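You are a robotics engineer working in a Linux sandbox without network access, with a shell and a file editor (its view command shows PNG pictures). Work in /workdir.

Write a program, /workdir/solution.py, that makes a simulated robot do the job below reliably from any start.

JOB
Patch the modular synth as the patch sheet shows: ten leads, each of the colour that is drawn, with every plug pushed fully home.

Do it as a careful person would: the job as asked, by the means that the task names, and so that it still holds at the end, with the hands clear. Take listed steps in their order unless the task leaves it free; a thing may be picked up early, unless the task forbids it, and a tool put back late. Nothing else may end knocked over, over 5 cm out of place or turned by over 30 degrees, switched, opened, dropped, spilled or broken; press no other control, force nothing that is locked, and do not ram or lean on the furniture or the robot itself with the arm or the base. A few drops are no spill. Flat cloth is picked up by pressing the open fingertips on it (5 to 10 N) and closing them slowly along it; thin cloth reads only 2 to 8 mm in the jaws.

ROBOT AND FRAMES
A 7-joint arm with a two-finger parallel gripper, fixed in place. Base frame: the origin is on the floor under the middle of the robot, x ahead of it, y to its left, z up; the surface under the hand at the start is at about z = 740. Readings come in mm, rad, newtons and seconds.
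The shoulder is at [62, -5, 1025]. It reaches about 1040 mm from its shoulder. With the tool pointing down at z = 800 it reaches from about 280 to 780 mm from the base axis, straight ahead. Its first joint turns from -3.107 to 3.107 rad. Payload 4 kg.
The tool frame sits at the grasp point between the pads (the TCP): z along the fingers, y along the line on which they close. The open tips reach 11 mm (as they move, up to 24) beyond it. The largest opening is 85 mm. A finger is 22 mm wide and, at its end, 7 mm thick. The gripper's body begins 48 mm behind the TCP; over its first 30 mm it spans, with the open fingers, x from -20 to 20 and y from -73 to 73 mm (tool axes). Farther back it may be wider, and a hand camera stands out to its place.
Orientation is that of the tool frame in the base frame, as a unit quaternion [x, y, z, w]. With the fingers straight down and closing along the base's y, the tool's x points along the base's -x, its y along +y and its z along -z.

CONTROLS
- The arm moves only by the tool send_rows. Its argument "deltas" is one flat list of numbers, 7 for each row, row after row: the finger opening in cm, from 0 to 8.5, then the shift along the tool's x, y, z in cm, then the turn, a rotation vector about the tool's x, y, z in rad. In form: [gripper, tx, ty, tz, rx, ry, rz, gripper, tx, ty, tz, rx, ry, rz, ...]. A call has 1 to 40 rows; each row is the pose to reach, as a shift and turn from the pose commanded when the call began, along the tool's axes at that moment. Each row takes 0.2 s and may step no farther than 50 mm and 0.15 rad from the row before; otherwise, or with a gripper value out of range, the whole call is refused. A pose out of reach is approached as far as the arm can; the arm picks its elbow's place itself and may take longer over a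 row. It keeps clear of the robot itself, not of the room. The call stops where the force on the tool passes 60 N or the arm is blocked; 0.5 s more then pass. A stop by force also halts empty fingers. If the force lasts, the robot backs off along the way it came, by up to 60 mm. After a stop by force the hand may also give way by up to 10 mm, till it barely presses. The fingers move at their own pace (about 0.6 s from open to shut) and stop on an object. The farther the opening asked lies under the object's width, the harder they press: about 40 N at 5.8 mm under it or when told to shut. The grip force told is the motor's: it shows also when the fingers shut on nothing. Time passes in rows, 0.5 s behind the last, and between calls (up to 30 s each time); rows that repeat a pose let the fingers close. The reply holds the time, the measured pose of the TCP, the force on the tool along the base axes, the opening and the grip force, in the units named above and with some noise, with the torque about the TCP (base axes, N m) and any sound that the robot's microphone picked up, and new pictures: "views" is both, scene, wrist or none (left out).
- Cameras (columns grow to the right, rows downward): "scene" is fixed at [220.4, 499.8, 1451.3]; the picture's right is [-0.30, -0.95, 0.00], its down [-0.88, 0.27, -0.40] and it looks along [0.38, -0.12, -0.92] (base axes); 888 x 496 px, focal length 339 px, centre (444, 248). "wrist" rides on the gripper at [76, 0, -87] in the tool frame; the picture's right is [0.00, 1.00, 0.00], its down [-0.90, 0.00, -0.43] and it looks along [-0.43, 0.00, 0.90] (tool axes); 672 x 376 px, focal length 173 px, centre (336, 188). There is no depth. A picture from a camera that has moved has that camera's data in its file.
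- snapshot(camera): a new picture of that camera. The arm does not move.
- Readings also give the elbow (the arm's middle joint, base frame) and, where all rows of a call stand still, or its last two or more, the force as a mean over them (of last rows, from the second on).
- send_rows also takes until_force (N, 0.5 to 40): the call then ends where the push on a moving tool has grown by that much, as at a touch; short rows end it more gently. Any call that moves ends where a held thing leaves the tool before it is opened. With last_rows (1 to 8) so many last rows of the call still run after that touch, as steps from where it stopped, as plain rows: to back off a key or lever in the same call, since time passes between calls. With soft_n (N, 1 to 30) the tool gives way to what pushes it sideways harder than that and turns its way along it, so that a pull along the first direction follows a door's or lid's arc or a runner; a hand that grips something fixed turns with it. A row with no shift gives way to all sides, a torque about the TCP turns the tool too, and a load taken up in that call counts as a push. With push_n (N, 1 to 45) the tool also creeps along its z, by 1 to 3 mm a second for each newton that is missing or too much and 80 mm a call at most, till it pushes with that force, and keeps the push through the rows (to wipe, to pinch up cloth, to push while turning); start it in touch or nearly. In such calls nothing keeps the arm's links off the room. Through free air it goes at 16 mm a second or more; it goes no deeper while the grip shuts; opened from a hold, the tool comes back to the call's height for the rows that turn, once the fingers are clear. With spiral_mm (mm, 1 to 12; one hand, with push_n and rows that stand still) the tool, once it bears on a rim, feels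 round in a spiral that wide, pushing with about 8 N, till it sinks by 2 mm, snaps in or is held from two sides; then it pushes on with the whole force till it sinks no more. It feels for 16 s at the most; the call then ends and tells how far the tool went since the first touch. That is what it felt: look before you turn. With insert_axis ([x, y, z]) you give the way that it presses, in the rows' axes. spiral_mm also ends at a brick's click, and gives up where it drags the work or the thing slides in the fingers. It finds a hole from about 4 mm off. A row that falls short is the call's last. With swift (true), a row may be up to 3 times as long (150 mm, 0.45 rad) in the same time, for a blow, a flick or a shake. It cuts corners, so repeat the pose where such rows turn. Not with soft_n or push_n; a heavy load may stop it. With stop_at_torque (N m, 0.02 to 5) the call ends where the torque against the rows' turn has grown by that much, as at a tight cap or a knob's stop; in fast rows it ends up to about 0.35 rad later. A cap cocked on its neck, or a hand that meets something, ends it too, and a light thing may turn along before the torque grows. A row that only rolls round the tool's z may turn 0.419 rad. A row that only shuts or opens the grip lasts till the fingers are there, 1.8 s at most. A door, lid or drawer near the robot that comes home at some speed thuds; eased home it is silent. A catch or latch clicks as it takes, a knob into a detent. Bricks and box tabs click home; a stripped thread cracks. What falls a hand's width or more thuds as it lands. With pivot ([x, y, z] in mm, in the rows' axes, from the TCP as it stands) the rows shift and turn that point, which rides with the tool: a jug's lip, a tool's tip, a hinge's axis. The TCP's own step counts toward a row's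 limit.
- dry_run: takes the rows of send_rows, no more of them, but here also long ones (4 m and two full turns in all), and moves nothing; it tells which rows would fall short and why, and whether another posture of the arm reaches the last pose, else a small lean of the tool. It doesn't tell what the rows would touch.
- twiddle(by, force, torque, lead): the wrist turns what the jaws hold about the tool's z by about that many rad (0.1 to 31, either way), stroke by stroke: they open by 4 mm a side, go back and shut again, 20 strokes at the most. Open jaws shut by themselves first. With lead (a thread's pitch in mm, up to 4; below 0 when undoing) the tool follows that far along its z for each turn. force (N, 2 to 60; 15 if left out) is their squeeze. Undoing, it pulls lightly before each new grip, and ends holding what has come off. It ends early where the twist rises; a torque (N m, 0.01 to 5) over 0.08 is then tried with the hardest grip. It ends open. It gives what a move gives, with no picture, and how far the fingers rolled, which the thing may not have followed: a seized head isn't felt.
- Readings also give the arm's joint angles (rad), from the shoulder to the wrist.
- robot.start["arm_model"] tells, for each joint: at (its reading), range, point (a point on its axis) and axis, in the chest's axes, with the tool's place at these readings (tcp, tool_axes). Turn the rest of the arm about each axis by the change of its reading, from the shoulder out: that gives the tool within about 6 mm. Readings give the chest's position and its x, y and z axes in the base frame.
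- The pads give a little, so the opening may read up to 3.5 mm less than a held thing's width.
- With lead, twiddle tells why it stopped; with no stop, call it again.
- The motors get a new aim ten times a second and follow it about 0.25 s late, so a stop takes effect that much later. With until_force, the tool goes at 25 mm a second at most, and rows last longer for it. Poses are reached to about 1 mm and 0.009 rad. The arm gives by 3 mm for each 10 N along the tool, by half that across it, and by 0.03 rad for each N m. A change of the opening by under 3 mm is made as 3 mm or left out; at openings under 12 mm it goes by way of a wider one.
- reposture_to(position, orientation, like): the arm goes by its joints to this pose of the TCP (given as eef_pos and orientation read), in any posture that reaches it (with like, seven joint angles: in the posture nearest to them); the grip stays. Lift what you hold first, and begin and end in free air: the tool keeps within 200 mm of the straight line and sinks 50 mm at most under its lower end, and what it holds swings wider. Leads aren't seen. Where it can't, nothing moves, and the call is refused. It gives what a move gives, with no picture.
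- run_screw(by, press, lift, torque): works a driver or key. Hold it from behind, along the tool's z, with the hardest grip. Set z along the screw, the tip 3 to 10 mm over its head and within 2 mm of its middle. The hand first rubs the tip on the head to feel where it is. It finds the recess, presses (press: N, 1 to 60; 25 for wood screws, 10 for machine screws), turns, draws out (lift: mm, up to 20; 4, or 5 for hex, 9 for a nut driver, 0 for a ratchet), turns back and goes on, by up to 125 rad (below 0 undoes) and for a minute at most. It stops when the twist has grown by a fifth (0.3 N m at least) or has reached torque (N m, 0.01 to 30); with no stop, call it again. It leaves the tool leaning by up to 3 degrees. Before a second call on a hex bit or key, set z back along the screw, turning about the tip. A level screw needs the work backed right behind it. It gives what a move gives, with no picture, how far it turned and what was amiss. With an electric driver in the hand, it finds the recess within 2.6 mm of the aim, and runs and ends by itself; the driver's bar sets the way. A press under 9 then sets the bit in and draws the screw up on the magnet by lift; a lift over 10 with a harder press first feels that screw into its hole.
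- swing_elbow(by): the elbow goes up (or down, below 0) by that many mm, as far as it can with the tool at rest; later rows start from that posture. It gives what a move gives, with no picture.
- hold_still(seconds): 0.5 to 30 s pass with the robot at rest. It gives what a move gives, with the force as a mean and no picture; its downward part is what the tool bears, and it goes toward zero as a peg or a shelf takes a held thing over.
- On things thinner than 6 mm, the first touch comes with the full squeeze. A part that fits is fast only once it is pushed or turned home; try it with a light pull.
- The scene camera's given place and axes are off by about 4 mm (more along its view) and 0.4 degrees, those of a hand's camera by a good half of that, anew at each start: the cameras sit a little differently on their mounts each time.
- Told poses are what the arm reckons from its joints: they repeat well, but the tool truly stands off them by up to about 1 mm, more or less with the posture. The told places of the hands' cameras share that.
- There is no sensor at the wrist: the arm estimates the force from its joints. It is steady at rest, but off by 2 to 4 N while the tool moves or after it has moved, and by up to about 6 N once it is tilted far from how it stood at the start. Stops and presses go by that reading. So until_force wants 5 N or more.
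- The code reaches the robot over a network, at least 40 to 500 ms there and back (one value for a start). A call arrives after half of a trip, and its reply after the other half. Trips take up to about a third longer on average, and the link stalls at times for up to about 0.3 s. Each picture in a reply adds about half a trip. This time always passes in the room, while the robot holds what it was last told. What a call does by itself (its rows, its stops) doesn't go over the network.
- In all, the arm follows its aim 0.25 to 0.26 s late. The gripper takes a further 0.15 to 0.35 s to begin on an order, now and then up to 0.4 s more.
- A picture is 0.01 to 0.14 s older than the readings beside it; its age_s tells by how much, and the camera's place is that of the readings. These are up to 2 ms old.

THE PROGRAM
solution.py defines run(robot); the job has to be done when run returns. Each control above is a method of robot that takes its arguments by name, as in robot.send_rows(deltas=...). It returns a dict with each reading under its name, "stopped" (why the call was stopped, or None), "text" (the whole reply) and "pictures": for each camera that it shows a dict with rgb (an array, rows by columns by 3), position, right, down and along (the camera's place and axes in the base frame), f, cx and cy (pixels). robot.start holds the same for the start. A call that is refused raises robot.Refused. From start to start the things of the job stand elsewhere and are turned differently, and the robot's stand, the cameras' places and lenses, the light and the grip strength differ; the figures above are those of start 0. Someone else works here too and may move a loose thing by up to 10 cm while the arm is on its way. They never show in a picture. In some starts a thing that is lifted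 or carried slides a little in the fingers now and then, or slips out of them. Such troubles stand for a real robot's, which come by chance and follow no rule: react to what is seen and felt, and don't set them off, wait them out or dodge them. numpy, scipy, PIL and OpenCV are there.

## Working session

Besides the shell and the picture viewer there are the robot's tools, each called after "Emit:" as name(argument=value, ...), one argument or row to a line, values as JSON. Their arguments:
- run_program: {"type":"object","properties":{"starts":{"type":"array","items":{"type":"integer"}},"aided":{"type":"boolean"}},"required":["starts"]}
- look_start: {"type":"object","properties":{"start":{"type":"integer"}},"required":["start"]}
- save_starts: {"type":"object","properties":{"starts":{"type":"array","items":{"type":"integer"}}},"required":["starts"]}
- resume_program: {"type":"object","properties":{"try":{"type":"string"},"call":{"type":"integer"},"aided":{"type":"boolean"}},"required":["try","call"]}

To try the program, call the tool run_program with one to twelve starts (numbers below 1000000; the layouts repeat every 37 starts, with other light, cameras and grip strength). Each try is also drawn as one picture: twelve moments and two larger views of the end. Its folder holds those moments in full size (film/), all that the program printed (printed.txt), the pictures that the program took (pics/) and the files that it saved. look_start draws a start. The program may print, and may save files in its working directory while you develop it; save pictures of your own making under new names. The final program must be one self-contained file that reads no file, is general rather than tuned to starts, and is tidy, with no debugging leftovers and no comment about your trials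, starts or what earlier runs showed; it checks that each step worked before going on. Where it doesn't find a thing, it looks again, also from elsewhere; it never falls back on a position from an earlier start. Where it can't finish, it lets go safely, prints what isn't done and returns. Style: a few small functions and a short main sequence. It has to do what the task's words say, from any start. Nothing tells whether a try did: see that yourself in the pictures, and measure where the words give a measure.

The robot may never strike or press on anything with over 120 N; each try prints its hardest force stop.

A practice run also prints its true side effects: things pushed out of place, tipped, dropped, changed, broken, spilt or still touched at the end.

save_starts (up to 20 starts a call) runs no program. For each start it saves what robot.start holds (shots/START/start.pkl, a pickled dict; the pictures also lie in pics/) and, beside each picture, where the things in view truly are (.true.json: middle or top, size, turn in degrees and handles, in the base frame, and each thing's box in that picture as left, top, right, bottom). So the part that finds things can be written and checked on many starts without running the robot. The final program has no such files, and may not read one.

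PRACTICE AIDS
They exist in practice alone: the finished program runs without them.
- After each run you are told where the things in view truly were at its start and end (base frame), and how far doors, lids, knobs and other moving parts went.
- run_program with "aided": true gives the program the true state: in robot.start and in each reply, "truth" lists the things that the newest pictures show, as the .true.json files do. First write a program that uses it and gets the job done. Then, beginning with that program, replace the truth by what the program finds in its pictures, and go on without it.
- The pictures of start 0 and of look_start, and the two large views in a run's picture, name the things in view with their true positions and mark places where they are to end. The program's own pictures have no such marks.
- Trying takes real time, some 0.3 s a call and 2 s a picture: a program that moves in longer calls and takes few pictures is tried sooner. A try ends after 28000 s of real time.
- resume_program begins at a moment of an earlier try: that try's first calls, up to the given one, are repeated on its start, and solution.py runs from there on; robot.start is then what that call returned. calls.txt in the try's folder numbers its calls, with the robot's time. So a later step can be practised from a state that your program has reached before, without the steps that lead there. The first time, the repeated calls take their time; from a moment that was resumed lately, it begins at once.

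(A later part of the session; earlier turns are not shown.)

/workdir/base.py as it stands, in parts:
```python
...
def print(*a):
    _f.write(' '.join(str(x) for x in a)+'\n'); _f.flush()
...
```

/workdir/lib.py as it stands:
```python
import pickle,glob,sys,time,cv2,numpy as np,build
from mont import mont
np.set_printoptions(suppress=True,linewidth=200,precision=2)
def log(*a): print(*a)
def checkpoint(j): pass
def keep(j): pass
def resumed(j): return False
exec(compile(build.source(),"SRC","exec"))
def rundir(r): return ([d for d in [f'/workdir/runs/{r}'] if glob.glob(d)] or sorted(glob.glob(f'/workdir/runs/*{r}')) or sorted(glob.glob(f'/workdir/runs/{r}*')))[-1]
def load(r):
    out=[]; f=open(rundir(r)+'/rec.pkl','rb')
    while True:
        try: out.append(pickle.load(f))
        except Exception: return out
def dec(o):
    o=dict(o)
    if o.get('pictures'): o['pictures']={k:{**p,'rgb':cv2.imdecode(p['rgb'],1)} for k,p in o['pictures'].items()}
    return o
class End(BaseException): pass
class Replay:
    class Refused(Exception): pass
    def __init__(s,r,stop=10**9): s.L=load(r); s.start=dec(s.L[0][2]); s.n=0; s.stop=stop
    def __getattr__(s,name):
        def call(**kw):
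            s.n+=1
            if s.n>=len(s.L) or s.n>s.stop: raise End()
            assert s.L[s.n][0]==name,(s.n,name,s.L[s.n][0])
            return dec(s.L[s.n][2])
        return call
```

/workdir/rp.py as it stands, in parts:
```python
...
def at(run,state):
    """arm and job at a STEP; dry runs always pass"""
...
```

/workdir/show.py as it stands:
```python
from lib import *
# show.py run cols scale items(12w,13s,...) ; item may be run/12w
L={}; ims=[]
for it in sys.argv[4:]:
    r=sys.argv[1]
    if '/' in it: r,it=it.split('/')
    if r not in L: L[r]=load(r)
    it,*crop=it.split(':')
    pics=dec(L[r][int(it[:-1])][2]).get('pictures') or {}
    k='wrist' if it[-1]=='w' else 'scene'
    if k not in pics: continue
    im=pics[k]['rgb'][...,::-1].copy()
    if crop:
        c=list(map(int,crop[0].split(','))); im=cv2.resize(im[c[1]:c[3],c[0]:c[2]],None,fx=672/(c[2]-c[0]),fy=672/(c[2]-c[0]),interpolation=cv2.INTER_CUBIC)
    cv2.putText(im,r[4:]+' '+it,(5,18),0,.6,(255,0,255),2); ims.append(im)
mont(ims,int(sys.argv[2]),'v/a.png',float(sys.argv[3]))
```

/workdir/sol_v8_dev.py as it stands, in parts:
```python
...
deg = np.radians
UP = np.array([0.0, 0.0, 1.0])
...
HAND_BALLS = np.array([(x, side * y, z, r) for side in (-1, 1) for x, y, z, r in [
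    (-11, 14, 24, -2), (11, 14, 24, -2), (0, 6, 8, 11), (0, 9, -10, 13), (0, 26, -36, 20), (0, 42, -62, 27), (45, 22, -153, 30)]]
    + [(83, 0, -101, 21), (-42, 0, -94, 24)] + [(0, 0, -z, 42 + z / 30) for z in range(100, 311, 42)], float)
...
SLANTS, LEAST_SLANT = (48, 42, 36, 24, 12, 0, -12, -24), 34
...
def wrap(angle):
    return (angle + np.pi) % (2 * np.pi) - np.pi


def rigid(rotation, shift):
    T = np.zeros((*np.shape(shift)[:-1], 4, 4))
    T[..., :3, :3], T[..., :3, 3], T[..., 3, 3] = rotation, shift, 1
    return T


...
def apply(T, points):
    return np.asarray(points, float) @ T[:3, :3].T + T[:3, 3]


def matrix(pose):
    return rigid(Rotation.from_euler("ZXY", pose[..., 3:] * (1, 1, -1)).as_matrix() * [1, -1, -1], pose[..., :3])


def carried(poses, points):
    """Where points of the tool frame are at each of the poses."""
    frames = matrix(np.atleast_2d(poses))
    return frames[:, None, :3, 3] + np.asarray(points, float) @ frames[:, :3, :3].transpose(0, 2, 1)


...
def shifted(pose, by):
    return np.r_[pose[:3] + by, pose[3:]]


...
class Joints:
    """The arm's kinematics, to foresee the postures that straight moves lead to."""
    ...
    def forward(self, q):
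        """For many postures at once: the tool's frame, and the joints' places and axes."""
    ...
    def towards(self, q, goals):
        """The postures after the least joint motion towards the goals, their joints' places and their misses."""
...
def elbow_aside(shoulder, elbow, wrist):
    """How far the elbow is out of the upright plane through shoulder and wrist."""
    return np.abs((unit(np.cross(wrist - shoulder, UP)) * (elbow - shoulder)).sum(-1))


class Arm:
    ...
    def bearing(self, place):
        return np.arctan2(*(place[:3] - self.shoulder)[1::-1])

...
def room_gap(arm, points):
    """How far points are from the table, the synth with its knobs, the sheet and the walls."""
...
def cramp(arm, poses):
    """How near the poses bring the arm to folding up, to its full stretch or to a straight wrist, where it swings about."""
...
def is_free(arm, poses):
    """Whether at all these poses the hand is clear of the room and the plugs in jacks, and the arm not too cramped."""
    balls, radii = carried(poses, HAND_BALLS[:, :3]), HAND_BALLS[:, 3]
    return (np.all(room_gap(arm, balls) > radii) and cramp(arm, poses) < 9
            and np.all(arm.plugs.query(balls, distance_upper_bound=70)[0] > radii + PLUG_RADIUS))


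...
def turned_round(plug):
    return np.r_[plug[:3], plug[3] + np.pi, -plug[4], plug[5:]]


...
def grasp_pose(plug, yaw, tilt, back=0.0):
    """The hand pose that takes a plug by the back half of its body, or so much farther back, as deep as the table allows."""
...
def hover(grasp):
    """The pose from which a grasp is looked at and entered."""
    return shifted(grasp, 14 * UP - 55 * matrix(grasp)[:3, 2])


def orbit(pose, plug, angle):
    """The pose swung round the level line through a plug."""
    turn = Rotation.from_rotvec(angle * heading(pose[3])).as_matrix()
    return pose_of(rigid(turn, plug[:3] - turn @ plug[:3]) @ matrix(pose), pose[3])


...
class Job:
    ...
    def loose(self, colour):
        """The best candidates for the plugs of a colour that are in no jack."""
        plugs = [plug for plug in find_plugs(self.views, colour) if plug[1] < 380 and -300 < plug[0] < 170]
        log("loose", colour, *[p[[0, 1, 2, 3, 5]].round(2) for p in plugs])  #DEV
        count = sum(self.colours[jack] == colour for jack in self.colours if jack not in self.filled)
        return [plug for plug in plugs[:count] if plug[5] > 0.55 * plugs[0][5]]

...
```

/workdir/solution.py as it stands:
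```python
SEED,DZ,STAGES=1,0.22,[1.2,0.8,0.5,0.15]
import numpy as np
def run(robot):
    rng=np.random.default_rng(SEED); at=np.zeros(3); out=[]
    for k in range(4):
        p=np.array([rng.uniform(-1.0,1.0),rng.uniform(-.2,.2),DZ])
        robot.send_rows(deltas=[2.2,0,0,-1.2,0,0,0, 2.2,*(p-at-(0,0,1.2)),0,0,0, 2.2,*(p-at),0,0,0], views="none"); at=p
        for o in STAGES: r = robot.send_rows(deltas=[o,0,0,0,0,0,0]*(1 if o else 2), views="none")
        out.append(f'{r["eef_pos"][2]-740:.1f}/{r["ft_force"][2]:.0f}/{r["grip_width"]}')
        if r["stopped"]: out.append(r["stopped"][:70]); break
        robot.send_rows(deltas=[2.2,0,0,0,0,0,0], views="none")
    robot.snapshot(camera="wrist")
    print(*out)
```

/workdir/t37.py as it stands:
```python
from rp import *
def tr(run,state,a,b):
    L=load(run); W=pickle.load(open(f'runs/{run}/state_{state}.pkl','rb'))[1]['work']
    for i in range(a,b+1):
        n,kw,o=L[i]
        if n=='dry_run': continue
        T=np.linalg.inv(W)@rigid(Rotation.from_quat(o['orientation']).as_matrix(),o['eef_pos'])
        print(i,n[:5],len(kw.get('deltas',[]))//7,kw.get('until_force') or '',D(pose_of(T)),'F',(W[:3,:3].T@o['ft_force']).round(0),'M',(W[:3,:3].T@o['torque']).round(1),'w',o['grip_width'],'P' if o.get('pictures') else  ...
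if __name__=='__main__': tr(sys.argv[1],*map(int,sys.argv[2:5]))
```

View /workdir/v/a.png

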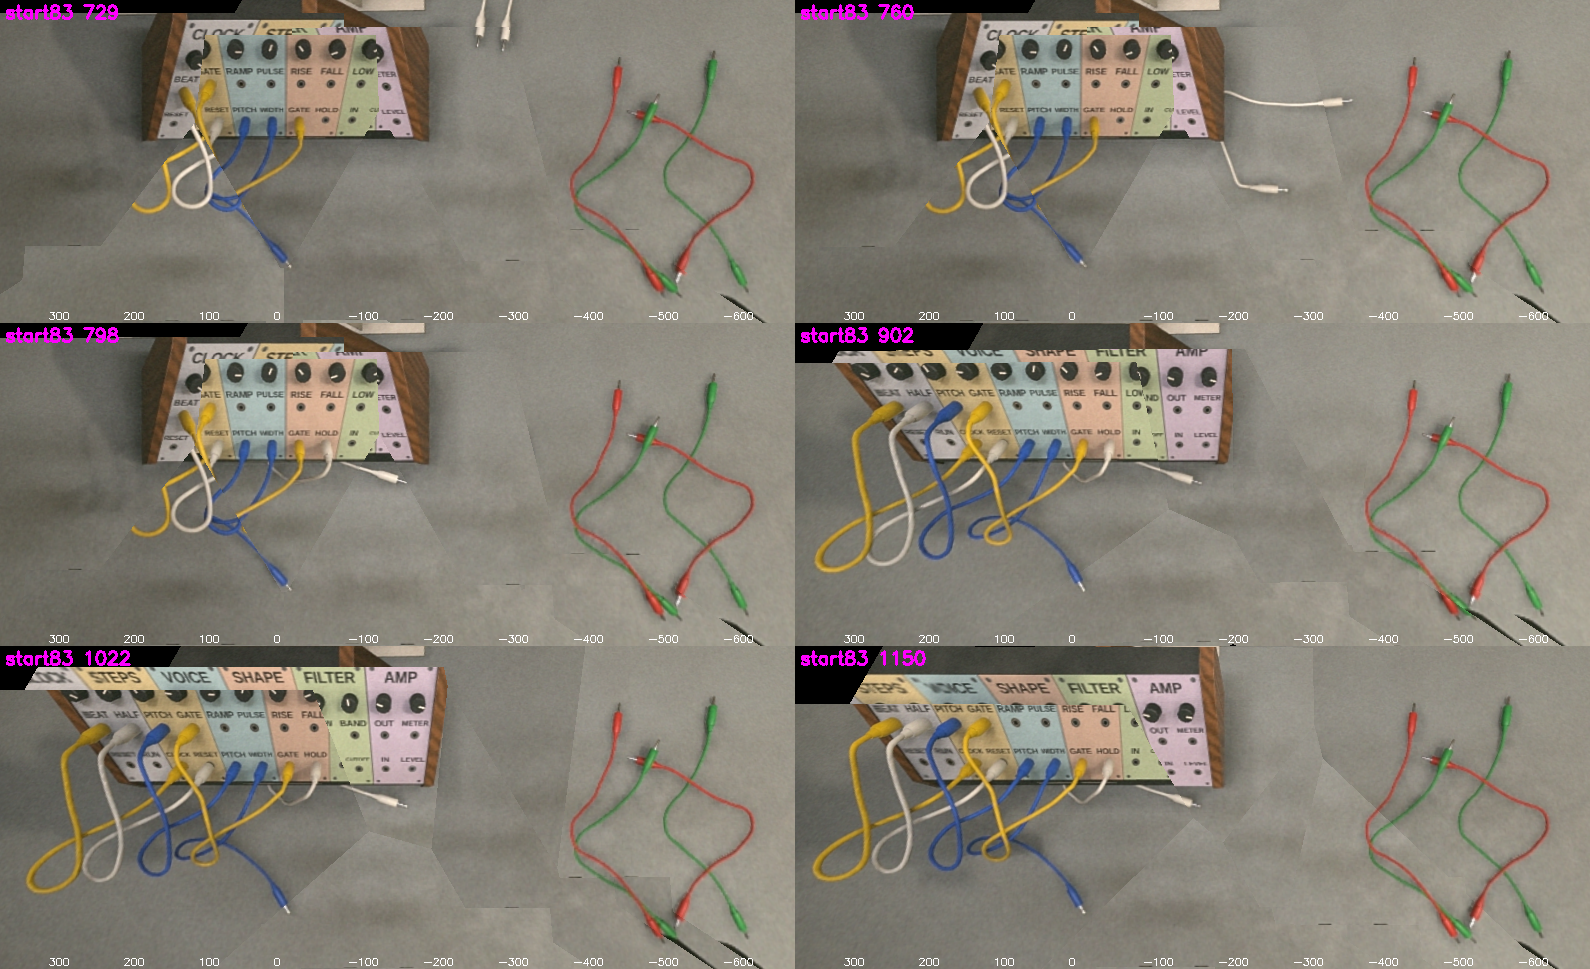

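```bash
cd /workdir; cp sol_v8_dev.py solution.py; cat > t60.py <<'E'
from rp import *
arm,job,col,jack=at('025_start83',798)
plug=job.loose('white')[0]; print(plug, arm.shoulder, np.degrees(arm.bearing(plug)))
res=[]
for backwards,slant,skew,back,roll in itertools.product((0,1),SLANTS,(-40,-30,-20,-10,0,10,20,30,40),(0,-8,-14),(0,15,30,-15,-30)):
    taken=turned_round(plug) if backwards else plug
    b=arm.bearing(plug); yaw=b+wrap(taken[3]+deg(skew)-b)
    g=grasp_pose(taken,yaw,deg(slant),-back if backwards else back)
    if roll:
        g=orbit(g,plug,deg(roll)); g=shifted(g,max(0.5-apply(matrix(g),[(x,y,24) for x in (-11,11) for y in (-12,12)])[:,2].min(),0)*UP)
    P=[hover(g),g]; balls=carried(P,HAND_BALLS[:,:3]); gap=(room_gap(arm,balls)-HAND_BALLS[:,3])
    k=gap.min(0).argmin()
    res.append((round(gap[:,[2,3,4,5,6,9,10,11,12,13,14,15,16,17]].min(),1),backwards,slant,skew,back,roll,round(cramp(arm,P),1),HAND_BALLS[k].tolist(),is_free(arm,P)))
for cond in (lambda r:r[5]==0 and r[4]==0, lambda r:r[5]==0, lambda r:r[4]==0 and abs(r[5])==15,lambda r:r[4]==0):
    print()
    for r in sorted(filter(cond,res),reverse=True)[:5]: print(r)
E
python3 t60.py; python3 show.py 025_start83 2 1.5 $(python3 - <<'E'
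from rp import *
L=load('025_start83'); print(*[f'{i}w' for i in range(783,822) if L[i][2].get('pictures')][1:7])
E
)
```

```text
loose white [ -35.51 -135.58    9.5    -1.89    0.81] [-42.19 112.95   5.97  -0.85   0.32]
[ -35.51 -135.58    9.5    -1.89   -0.1     0.81] [-644.84 -119.75  284.78] -1.488676471852115

(np.float64(5.9), 1, 48, -40, 0, 0, 0.0, [11.0, 14.0, 24.0, -2.0], np.False_)
(np.float64(4.9), 1, 42, -40, 0, 0, 0.0, [11.0, 14.0, 24.0, -2.0], np.False_)
(np.float64(4.6), 1, 48, -30, 0, 0, 0.0, [11.0, 14.0, 24.0, -2.0], np.False_)
(np.float64(3.9), 1, 36, -40, 0, 0, np.float64(1.0), [11.0, 14.0, 24.0, -2.0], np.False_)
(np.float64(3.8), 1, 42, -30, 0, 0, 0.0, [11.0, 14.0, 24.0, -2.0], np.False_)

(np.float64(11.3), 1, 48, -40, -14, 0, 0.0, [11.0, 14.0, 24.0, -2.0], np.True_)
(np.float64(10.3), 1, 42, -40, -14, 0, 0.0, [11.0, 14.0, 24.0, -2.0], np.True_)
(np.float64(9.9), 1, 48, -30, -14, 0, 0.0, [11.0, 14.0, 24.0, -2.0], np.True_)
(np.float64(9.2), 1, 36, -40, -14, 0, np.float64(0.7), [11.0, 14.0, 24.0, -2.0], np.True_)
(np.float64(9.0), 1, 48, -40, -8, 0, 0.0, [11.0, 14.0, 24.0, -2.0], np.True_)

(np.float64(7.5), 1, 48, -40, 0, -15, np.float64(1.9), [11.0, 14.0, 24.0, -2.0], np.False_)
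(np.float64(6.7), 1, 48, -30, 0, -15, 0.0, [11.0, 14.0, 24.0, -2.0], np.False_)
(np.float64(6.7), 1, 42, -40, 0, -15, np.float64(6.5), [11.0, 14.0, 24.0, -2.0], np.False_)
(np.float64(5.9), 1, 42, -30, 0, -15, np.float64(0.2), [11.0, 14.0, 24.0, -2.0], np.False_)
(np.float64(5.8), 1, 48, -20, 0, -15, 0.0, [11.0, 14.0, 24.0, -2.0], np.True_)

(np.float64(8.9), 1, 48, -30, 0, -30, np.float64(3.3), [-11.0, -14.0, 24.0, -2.0], np.True_)
(np.float64(8.9), 1, 48, -40, 0, -30, np.float64(22.2), [-11.0, -14.0, 24.0, -2.0], np.False_)
(np.float64(8.6), 1, 48, -20, 0, -30, np.float64(0.0), [-11.0, -14.0, 24.0, -2.0], np.True_)
(np.float64(8.6), 1, 42, -40, 0, -30, np.float64(37.1), [11.0, 14.0, 24.0, -2.0], np.False_)
(np.float64(8.4), 1, 42, -30, 0, -30, np.float64(9.6), [11.0, 14.0, 24.0, -2.0], np.False_)
```

View /workdir/v/a.png

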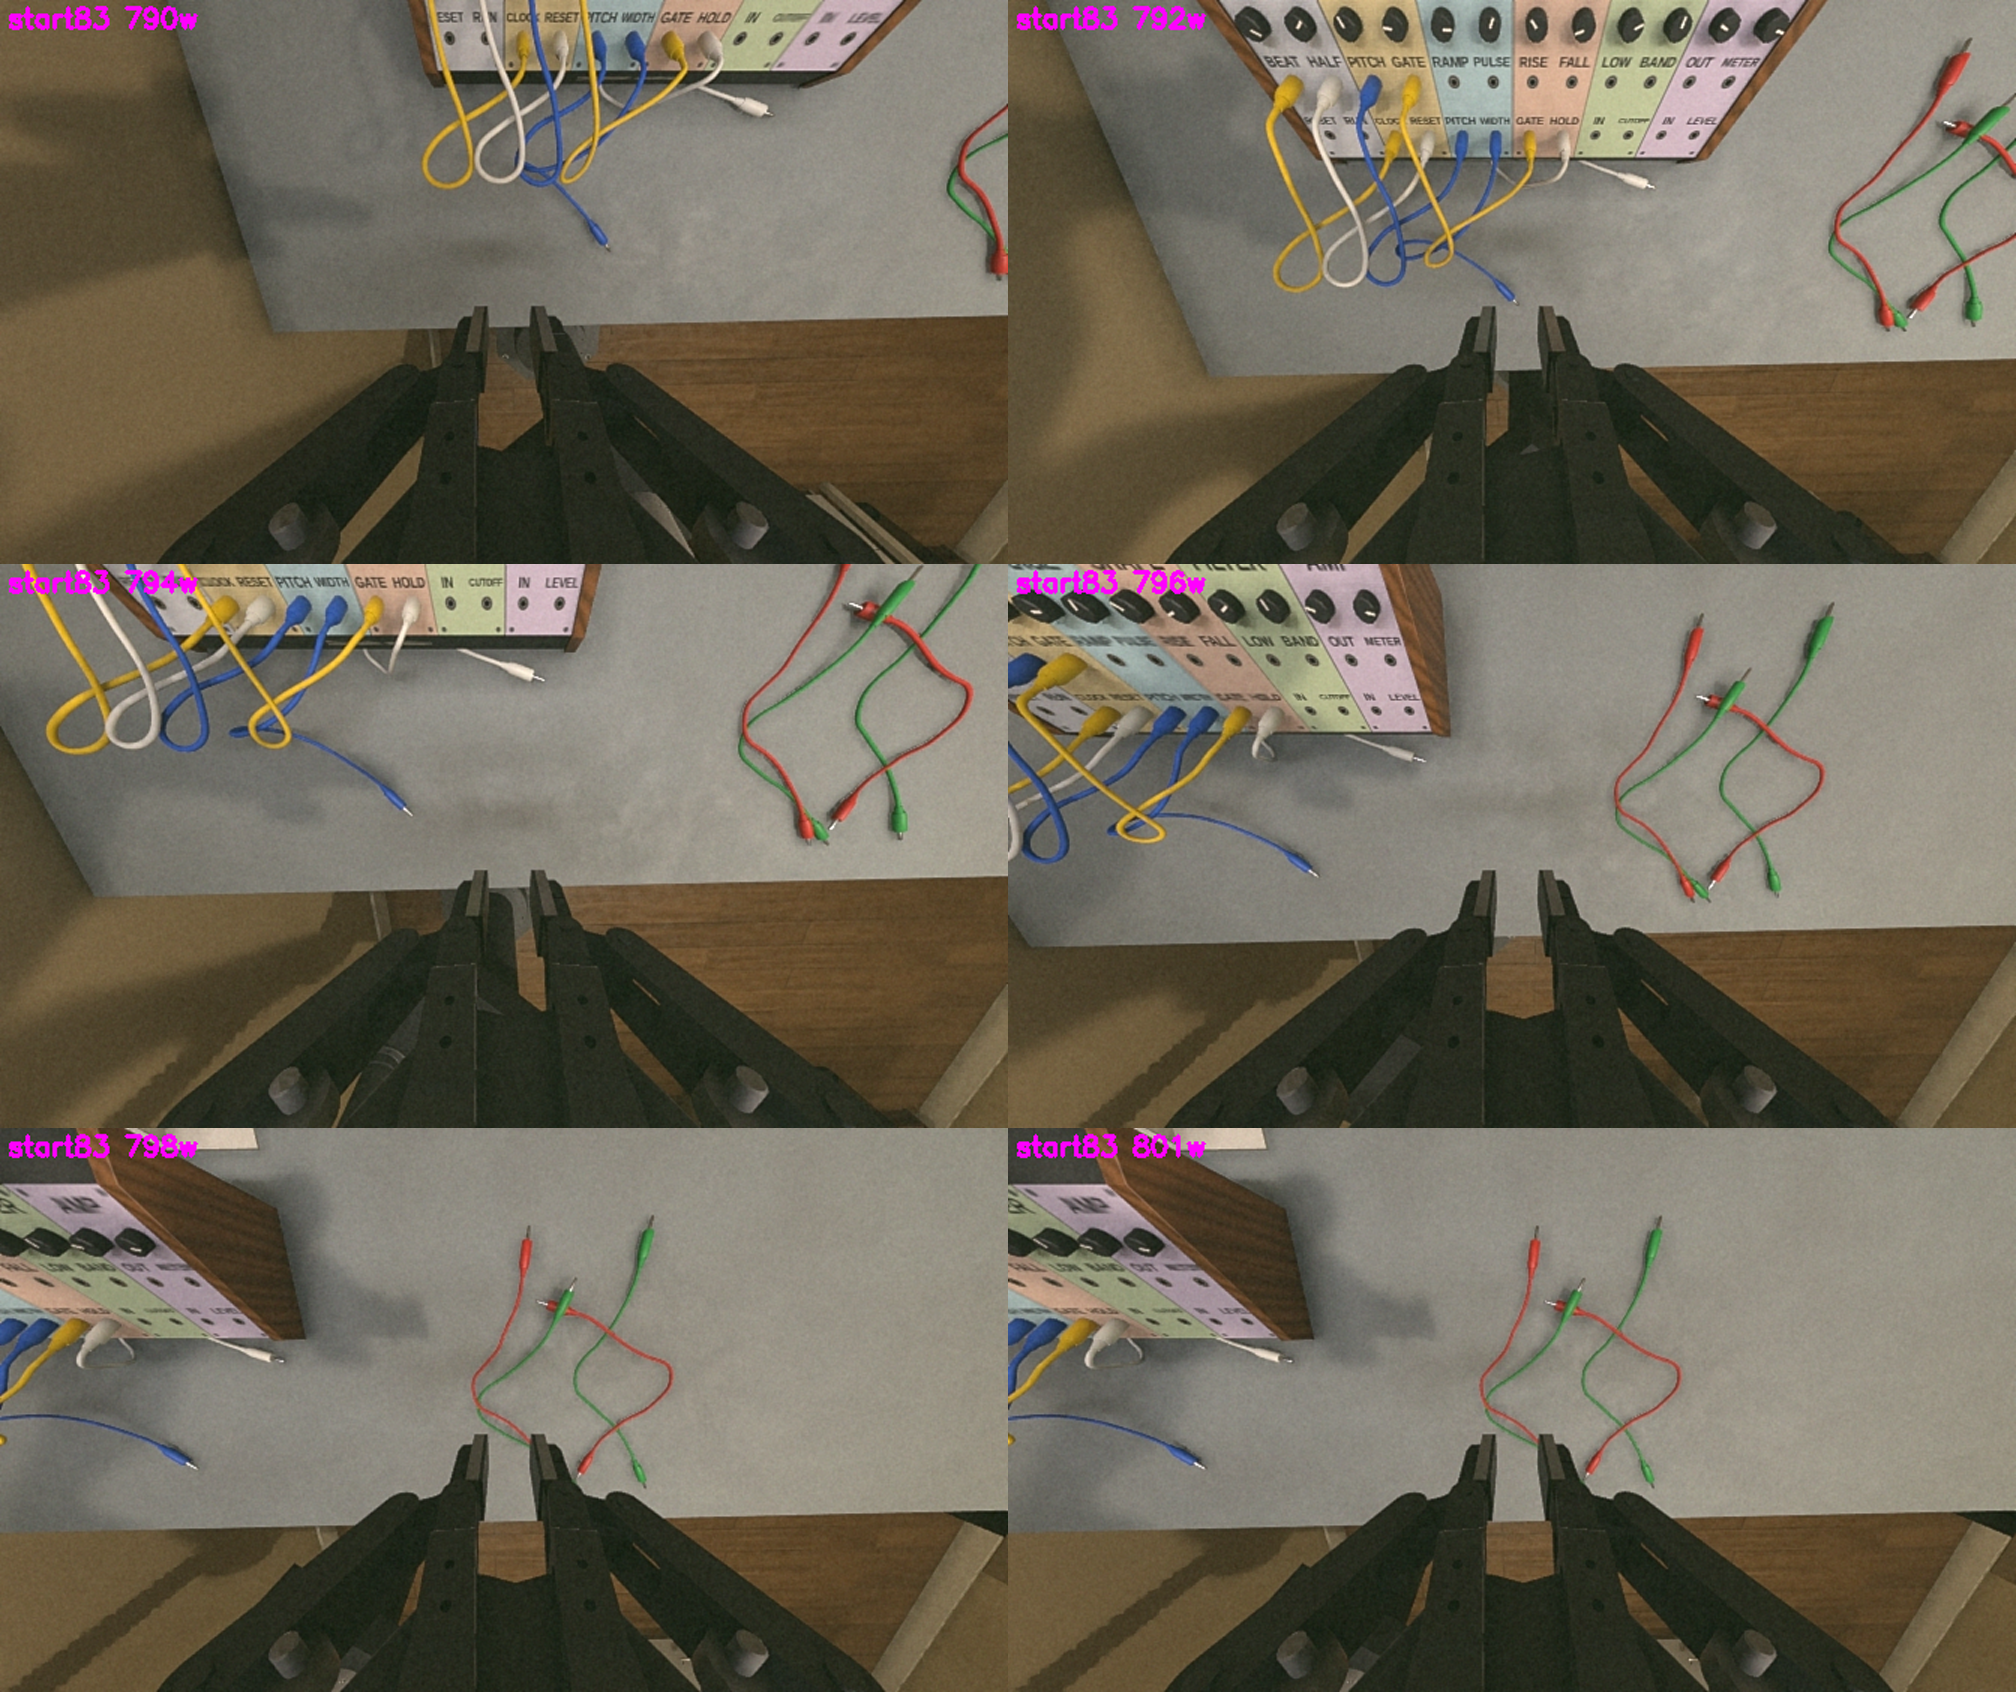

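```bash
cd /workdir; cat > t61.py <<'E'
from rp import *
from t37 import tr
for run,state,a,b in (('025_start92',499,498,503),('024_start271',None,392,397),('024_start21',None,411,415),('024_start21',None,9,13)):
    import glob
    sts=sorted(int(re.findall(r'state_(\d+)',p)[0]) for p in glob.glob(f'runs/{run}/state_*')); state=max([s for s in sts if s<=b] or sts[:1])
    print(run,state); tr(run,state,a,b)
    L=load(run); W=pickle.load(open(f'runs/{run}/state_{state}.pkl','rb'))[1]['work']; J=Joints(L[0][2])
    for i in range(a,b+1):
        o=L[i][2]
        if L[i][0]=='dry_run': continue
        q=np.array(o['joint angles']); _,P,_=J.forward(q[None])
        print('  ',i,q.round(2),'elbow',apply(np.linalg.inv(W),o['elbow']).round(),'wrist',apply(np.linalg.inv(W),P[0,5]).round(),'base elbow',o['elbow'],'wrist',P[0,5].round())
    print(L[b][2]['text'][-420:])
E
python3 t61.py | cut -c1-260
```

```text
025_start92 499
499 send_ 7  [ -69. -420.  216.    0.   -0.    8.] F [ 1. -2.  0.] M [0.4 0.1 0. ] w 22.3 P  
501 send_ 12  [-182. -283.  260.  -38.   -0.   19.] F [-1. -2.  1.] M [ 0.5 -0.1  0.1] w 22.3   
502 send_ 12  [-187. -181.  260.  -66.    0.   27.] F [-2. -2.  2.] M [ 0.5 -0.4  0.1] w 22.3   
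503 send_ 12  [-195.  -70.  260.  -97.    1.   35.] F [-1. -3.  1.] M [ 0.6 -0.3  0.1] w 22.3   stopped in row 9: the arm was blocked (forearm on something 
   499 [-0.64  0.84  0.72  1.   -0.66  1.4   1.24] elbow [-225. -128.  561.] wrist [-113. -419.  521.] base elbow [311.0, -194.9, 1301.0] wrist [ 419. -488. 1261.]
   501 [-0.11  0.27  1.03  1.89 -0.48  0.86  0.69] elbow [-363.   43.  689.] wrist [-261. -221.  553.] base elbow [174.8, -22.0, 1428.8] wrist [ 273. -287. 1293.]
   502 [ 1.15  0.23  1.9   2.18 -0.02  0.61 -0.45] elbow [-426.  151.  693.] wrist [-244.  -52.  536.] base elbow [114.1, 87.1, 1433.0] wrist [ 293. -119. 1276.]
   503 [ 1.25  0.76  1.84  2.12 -0.22  0.96 -1.03] elbow [-376.  341.  585.] wrist [-176.  108.  512.] base elbow [166.1, 276.1, 1325.0] wrist [ 363.   41. 1252.]
angles: [1.248, 0.763, 1.843, 2.117, -0.223, 0.962, -1.035]
elbow: [166.1, 276.1, 1325.0]
joints allow a turn about the tool's z of: [3.142, -5.061]
the forearm leant on something, up to 23 N
chest position: [0.2, -0.2, 1024.7]
chest axes: [[1.0, 0.0, 0.0], [0.0, 1.0, 0.0], [0.0, 0.0, 1.0]]
stops so far: 1
stopped in row 9: the arm was blocked (forearm on something outside); the commanded pose is now the measured one
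024_start271 391
393 send_ 12  [ -74. -193.  260.  -44.   -0.   17.] F [ 1. -1. -1.] M [-0.   0.   0.2] w 22.0   
394 send_ 12  [-77. -27. 241. -77.  -0.  29.] F [-1. -0. -0.] M [ 0.  -0.1  0.3] w 22.0   
395 send_ 10 9 [-77. -27.  70. -77.   0.  53.] F [-0. -1.  0.] M [ 0.3 -0.1  0.3] w 22.0 P  
397 send_ 6  [-99. -33.  64. -78.  20.  53.] F [ 0. -1. -0.] M [-0.1  0.1  0.3] w 22.0 P  stopped in row 5: the arm was blocked (forearm on something 
   393 [-0.42  0.28 -0.05  1.73  0.17  0.86 -0.47] elbow [-406.  -29.  689.] wrist [-138. -129.  555.] base elbow [163.8, -53.1, 1429.0] wrist [ 433. -149. 1295.]
   394 [ 0.23  0.35 -0.02  1.79  0.59  1.09 -1.87] elbow [-367.   52.  680.] wrist [-111.  119.  512.] base elbow [200.9, 28.0, 1420.1] wrist [ 456.  100. 1252.]
   395 [ 0.61  0.88  0.18  1.96  1.05  0.92 -2.72] elbow [-236.  203.  552.] wrist [-134.  215.  255.] base elbow [330.0, 181.1, 1292.0] wrist [432. 195. 995.]
   397 [ 1.13  1.08  0.87  2.23  0.96  0.26 -3.05] elbow [-337.  358.  478.] wrist [-212.  194.  241.] base elbow [226.0, 334.9, 1218.2] wrist [354. 173. 981.]
w: [226.0, 334.9, 1218.2]
joints allow a turn about the tool's z of: [2.269, -6.283]
the forearm leant on something, up to 41 N
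chest position: [-0.0, -0.2, 1025.0]
chest axes: [[1.0, 0.0001, 0.0], [-0.0001, 1.0, 0.0002], [0.0, -0.0002, 1.0]]
hardest press of base, trunk or arm so far: 41 N
stops so far: 1
stopped in row 5: the arm was blocked (forearm on something outside); the commanded pose is now the measured one
024_start21 381
411 send_ 5 9 [-41.  75. 260.   0.   0.  15.] F [-0.  1. -2.] M [-0.1 -0.1 -0. ] w 17.2   
413 send_ 7  [-90. 249. 215.  -0.   0.   8.] F [ 1. -0. -2.] M [0.1 0.1 0.1] w 22.3 P  
415 send_ 7  [-131.  195.  215.   -0.    0.    8.] F [-0. -0. -2.] M [0.2 0.1 0. ] w 22.3 P  stopped in row 4: the arm was blocked (arm near the robot's 
   411 [ 1.47  0.41  0.29  1.53 -0.    0.97 -0.46] elbow [-389.  -50.  669.] wrist [-122.   73.  558.] base elbow [83.9, 170.1, 1409.0] wrist [ 196.  441. 1299.]
   413 [ 1.68  0.67  0.25  1.21 -0.07  1.17 -0.73] elbow [-362.   50.  613.] wrist [-134.  247.  522.] base elbow [35.9, 262.0, 1353.1] wrist [  70.  561. 1262.]
   415 [ 1.69  0.52  0.25  1.48 -0.03  1.04 -0.73] elbow [-395.    8.  649.] wrist [-175.  193.  522.] base elbow [39.7, 208.1, 1389.9] wrist [  76.  494. 1262.]
, 0.05]
grip_width: 22.3
gripper_force: 0.0
joint angles: [1.693, 0.517, 0.248, 1.485, -0.033, 1.042, -0.726]
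elbow: [39.7, 208.1, 1389.9]
joints allow a turn about the tool's z of: [0.0, -4.538]
chest position: [0.1, 0.1, 1024.6]
chest axes: [[1.0, 0.0, 0.0], [0.0, 1.0, 0.0], [0.0, 0.0, 1.0]]
stops so far: 2
stopped in row 4: the arm was blocked (arm near the robot's body); the commanded pose is now the measured one
024_start21 34
10 send_ 12  [-88. -18. 170.   6.  -0.   6.] F [ 1.  1. -2.] M [0.1 0.  0. ] w 21.6   
11 send_ 4  [-96.  -1. 169.   0.  -0.  10.] F [-0. -0. -2.] M [ 0.1 -0.1  0. ] w 21.6 P  
13 send_ 10  [-69.  66. 163. -22.  -0.  21.] F [ 0.  1. -3.] M [ 0.  -0.1  0.1] w 21.6 P  stopped in row 6: the arm was blocked (arm near the robot's 
   10 [ 1.18  0.42  0.14  1.81 -0.05  0.81 -0.17] elbow [-363.  -92.  668.] wrist [-123.  -21.  476.] base elbow [131.1, 156.8, 1408.9] wrist [ 260.  372. 1217.]
   11 [ 1.28  0.39  0.19  1.87 -0.01  0.72 -0.36] elbow [-380.  -81.  673.] wrist [-150.   -0.  474.] base elbow [110.9, 153.2, 1413.0] wrist [ 225.  368. 1214.]
   13 [ 1.7   0.52  0.44  1.79  0.14  0.68 -1.07] elbow [-395.    9.  650.] wrist [-172.  108.  452.] base elbow [39.1, 209.0, 1390.0] wrist [ 136.  434. 1192.]
width: 21.6
gripper_force: 0.0
joint angles: [1.7, 0.515, 0.442, 1.789, 0.143, 0.675, -1.068]
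elbow: [39.1, 209.0, 1390.0]
joints allow a turn about the tool's z of: [0.175, -4.887]
chest position: [0.1, 0.2, 1024.6]
chest axes: [[1.0, 0.0001, -0.0001], [-0.0001, 1.0, 0.0], [0.0001, 0.0, 1.0]]
stops so far: 1
stopped in row 6: the arm was blocked (arm near the robot's body); the commanded pose is now the measured one
```

```bash
cd /workdir; cat > t62.py <<'E'
from rp import *
import glob,os
from multiprocessing import Pool
def one(run):
    L=load(run); J=Joints(L[0][2]); out=[]; prev=L[0][2]
    W=pickle.load(open(sorted(glob.glob(f'runs/{run}/state_*'))[0],'rb'))[1]['work']
    for i,(n,kw,o) in enumerate(L):
        if n=='send_rows' and len(kw['deltas'])>7:
            T=rigid(Rotation.from_quat(prev['orientation']).as_matrix(),prev['eef_pos']); q=np.array(prev['joint angles'])[None]; leans=[]
            for d in np.reshape(kw['deltas'],(-1,7)):
                q,P,_=J.towards(q,(T@rigid(Rotation.from_rotvec(d[4:]).as_matrix(),d[1:4]*10))[None]); leans.append(elbow_aside(*P[0,[1,3,5]]))
            P=J.forward(np.array(o['joint angles'])[None])[1]
            out.append((run,i,leans[0],leans[-1],elbow_aside(*P[0,[1,3,5]]),apply(np.linalg.inv(W),o['elbow'])[1],bool(o['stopped']),'leant' in o['text']))
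        if n!='dry_run' and 'joint angles' in o: prev=o
    return out
if __name__=='__main__':
    runs=[os.path.basename(os.path.dirname(p)) for p in sorted(glob.glob('runs/02[45]*/rec.pkl'))]
    A=[x for o in Pool(4).imap(one,runs) for x in o]; B=np.array([a[2:6] for a in A])
    print(len(A),[(t,(B[:,2]>t).sum()) for t in (110,130,160,200,240)], 'pred',[(t,(B[:,1]>t).sum()) for t in (110,130,160,200,240)])
    m=B[:,2]>160; print('err',np.percentile((B[:,1]-B[:,2])[m],[1,5,25,50,75,95]))
    for a in sorted(A,key=lambda a:-a[5])[:14]: print(a[:2],np.round(a[2:6]),a[6:])
    print([a[:2] for a in A if a[7]])
E
python3 t62.py
```

```text
19193 [(110, np.int64(760)), (130, np.int64(374)), (160, np.int64(144)), (200, np.int64(42)), (240, np.int64(11))] pred [(110, np.int64(687)), (130, np.int64(318)), (160, np.int64(109)), (200, np.int64(27)), (240, np.int64(3))]
err [-217.44 -145.23   -6.97   -1.15    0.48    2.06]
('024_start271', 397) [ 43. 205. 205. 358.] (True, True)
('025_start92', 503) [126. 288. 260. 341.] (True, True)
('025_start92', 536) [ 76. 117. 128. 314.] (False, False)
('024_start22', 324) [ 29. 216. 212. 305.] (False, False)
('025_start94', 350) [ 54. 157. 252. 303.] (False, False)
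('025_start92', 398) [100. 210. 211. 301.] (False, False)
('025_start76', 259) [ 63. 206. 204. 301.] (False, False)
('024_start271', 599) [ 64. 201. 202. 298.] (False, False)
('025_start118', 264) [  1. 122. 203. 295.] (False, False)
('025_start97', 626) [ 60. 150. 248. 292.] (False, False)
('025_start97', 450) [ 98. 178. 178. 285.] (False, False)
('024_start14', 263) [121. 129. 129. 283.] (False, False)
('024_start14', 264) [128. 128. 129. 283.] (False, False)
('025_start97', 297) [ 42. 163. 164. 282.] (False, False)
[('024_start271', 397), ('025_start92', 503)]
```

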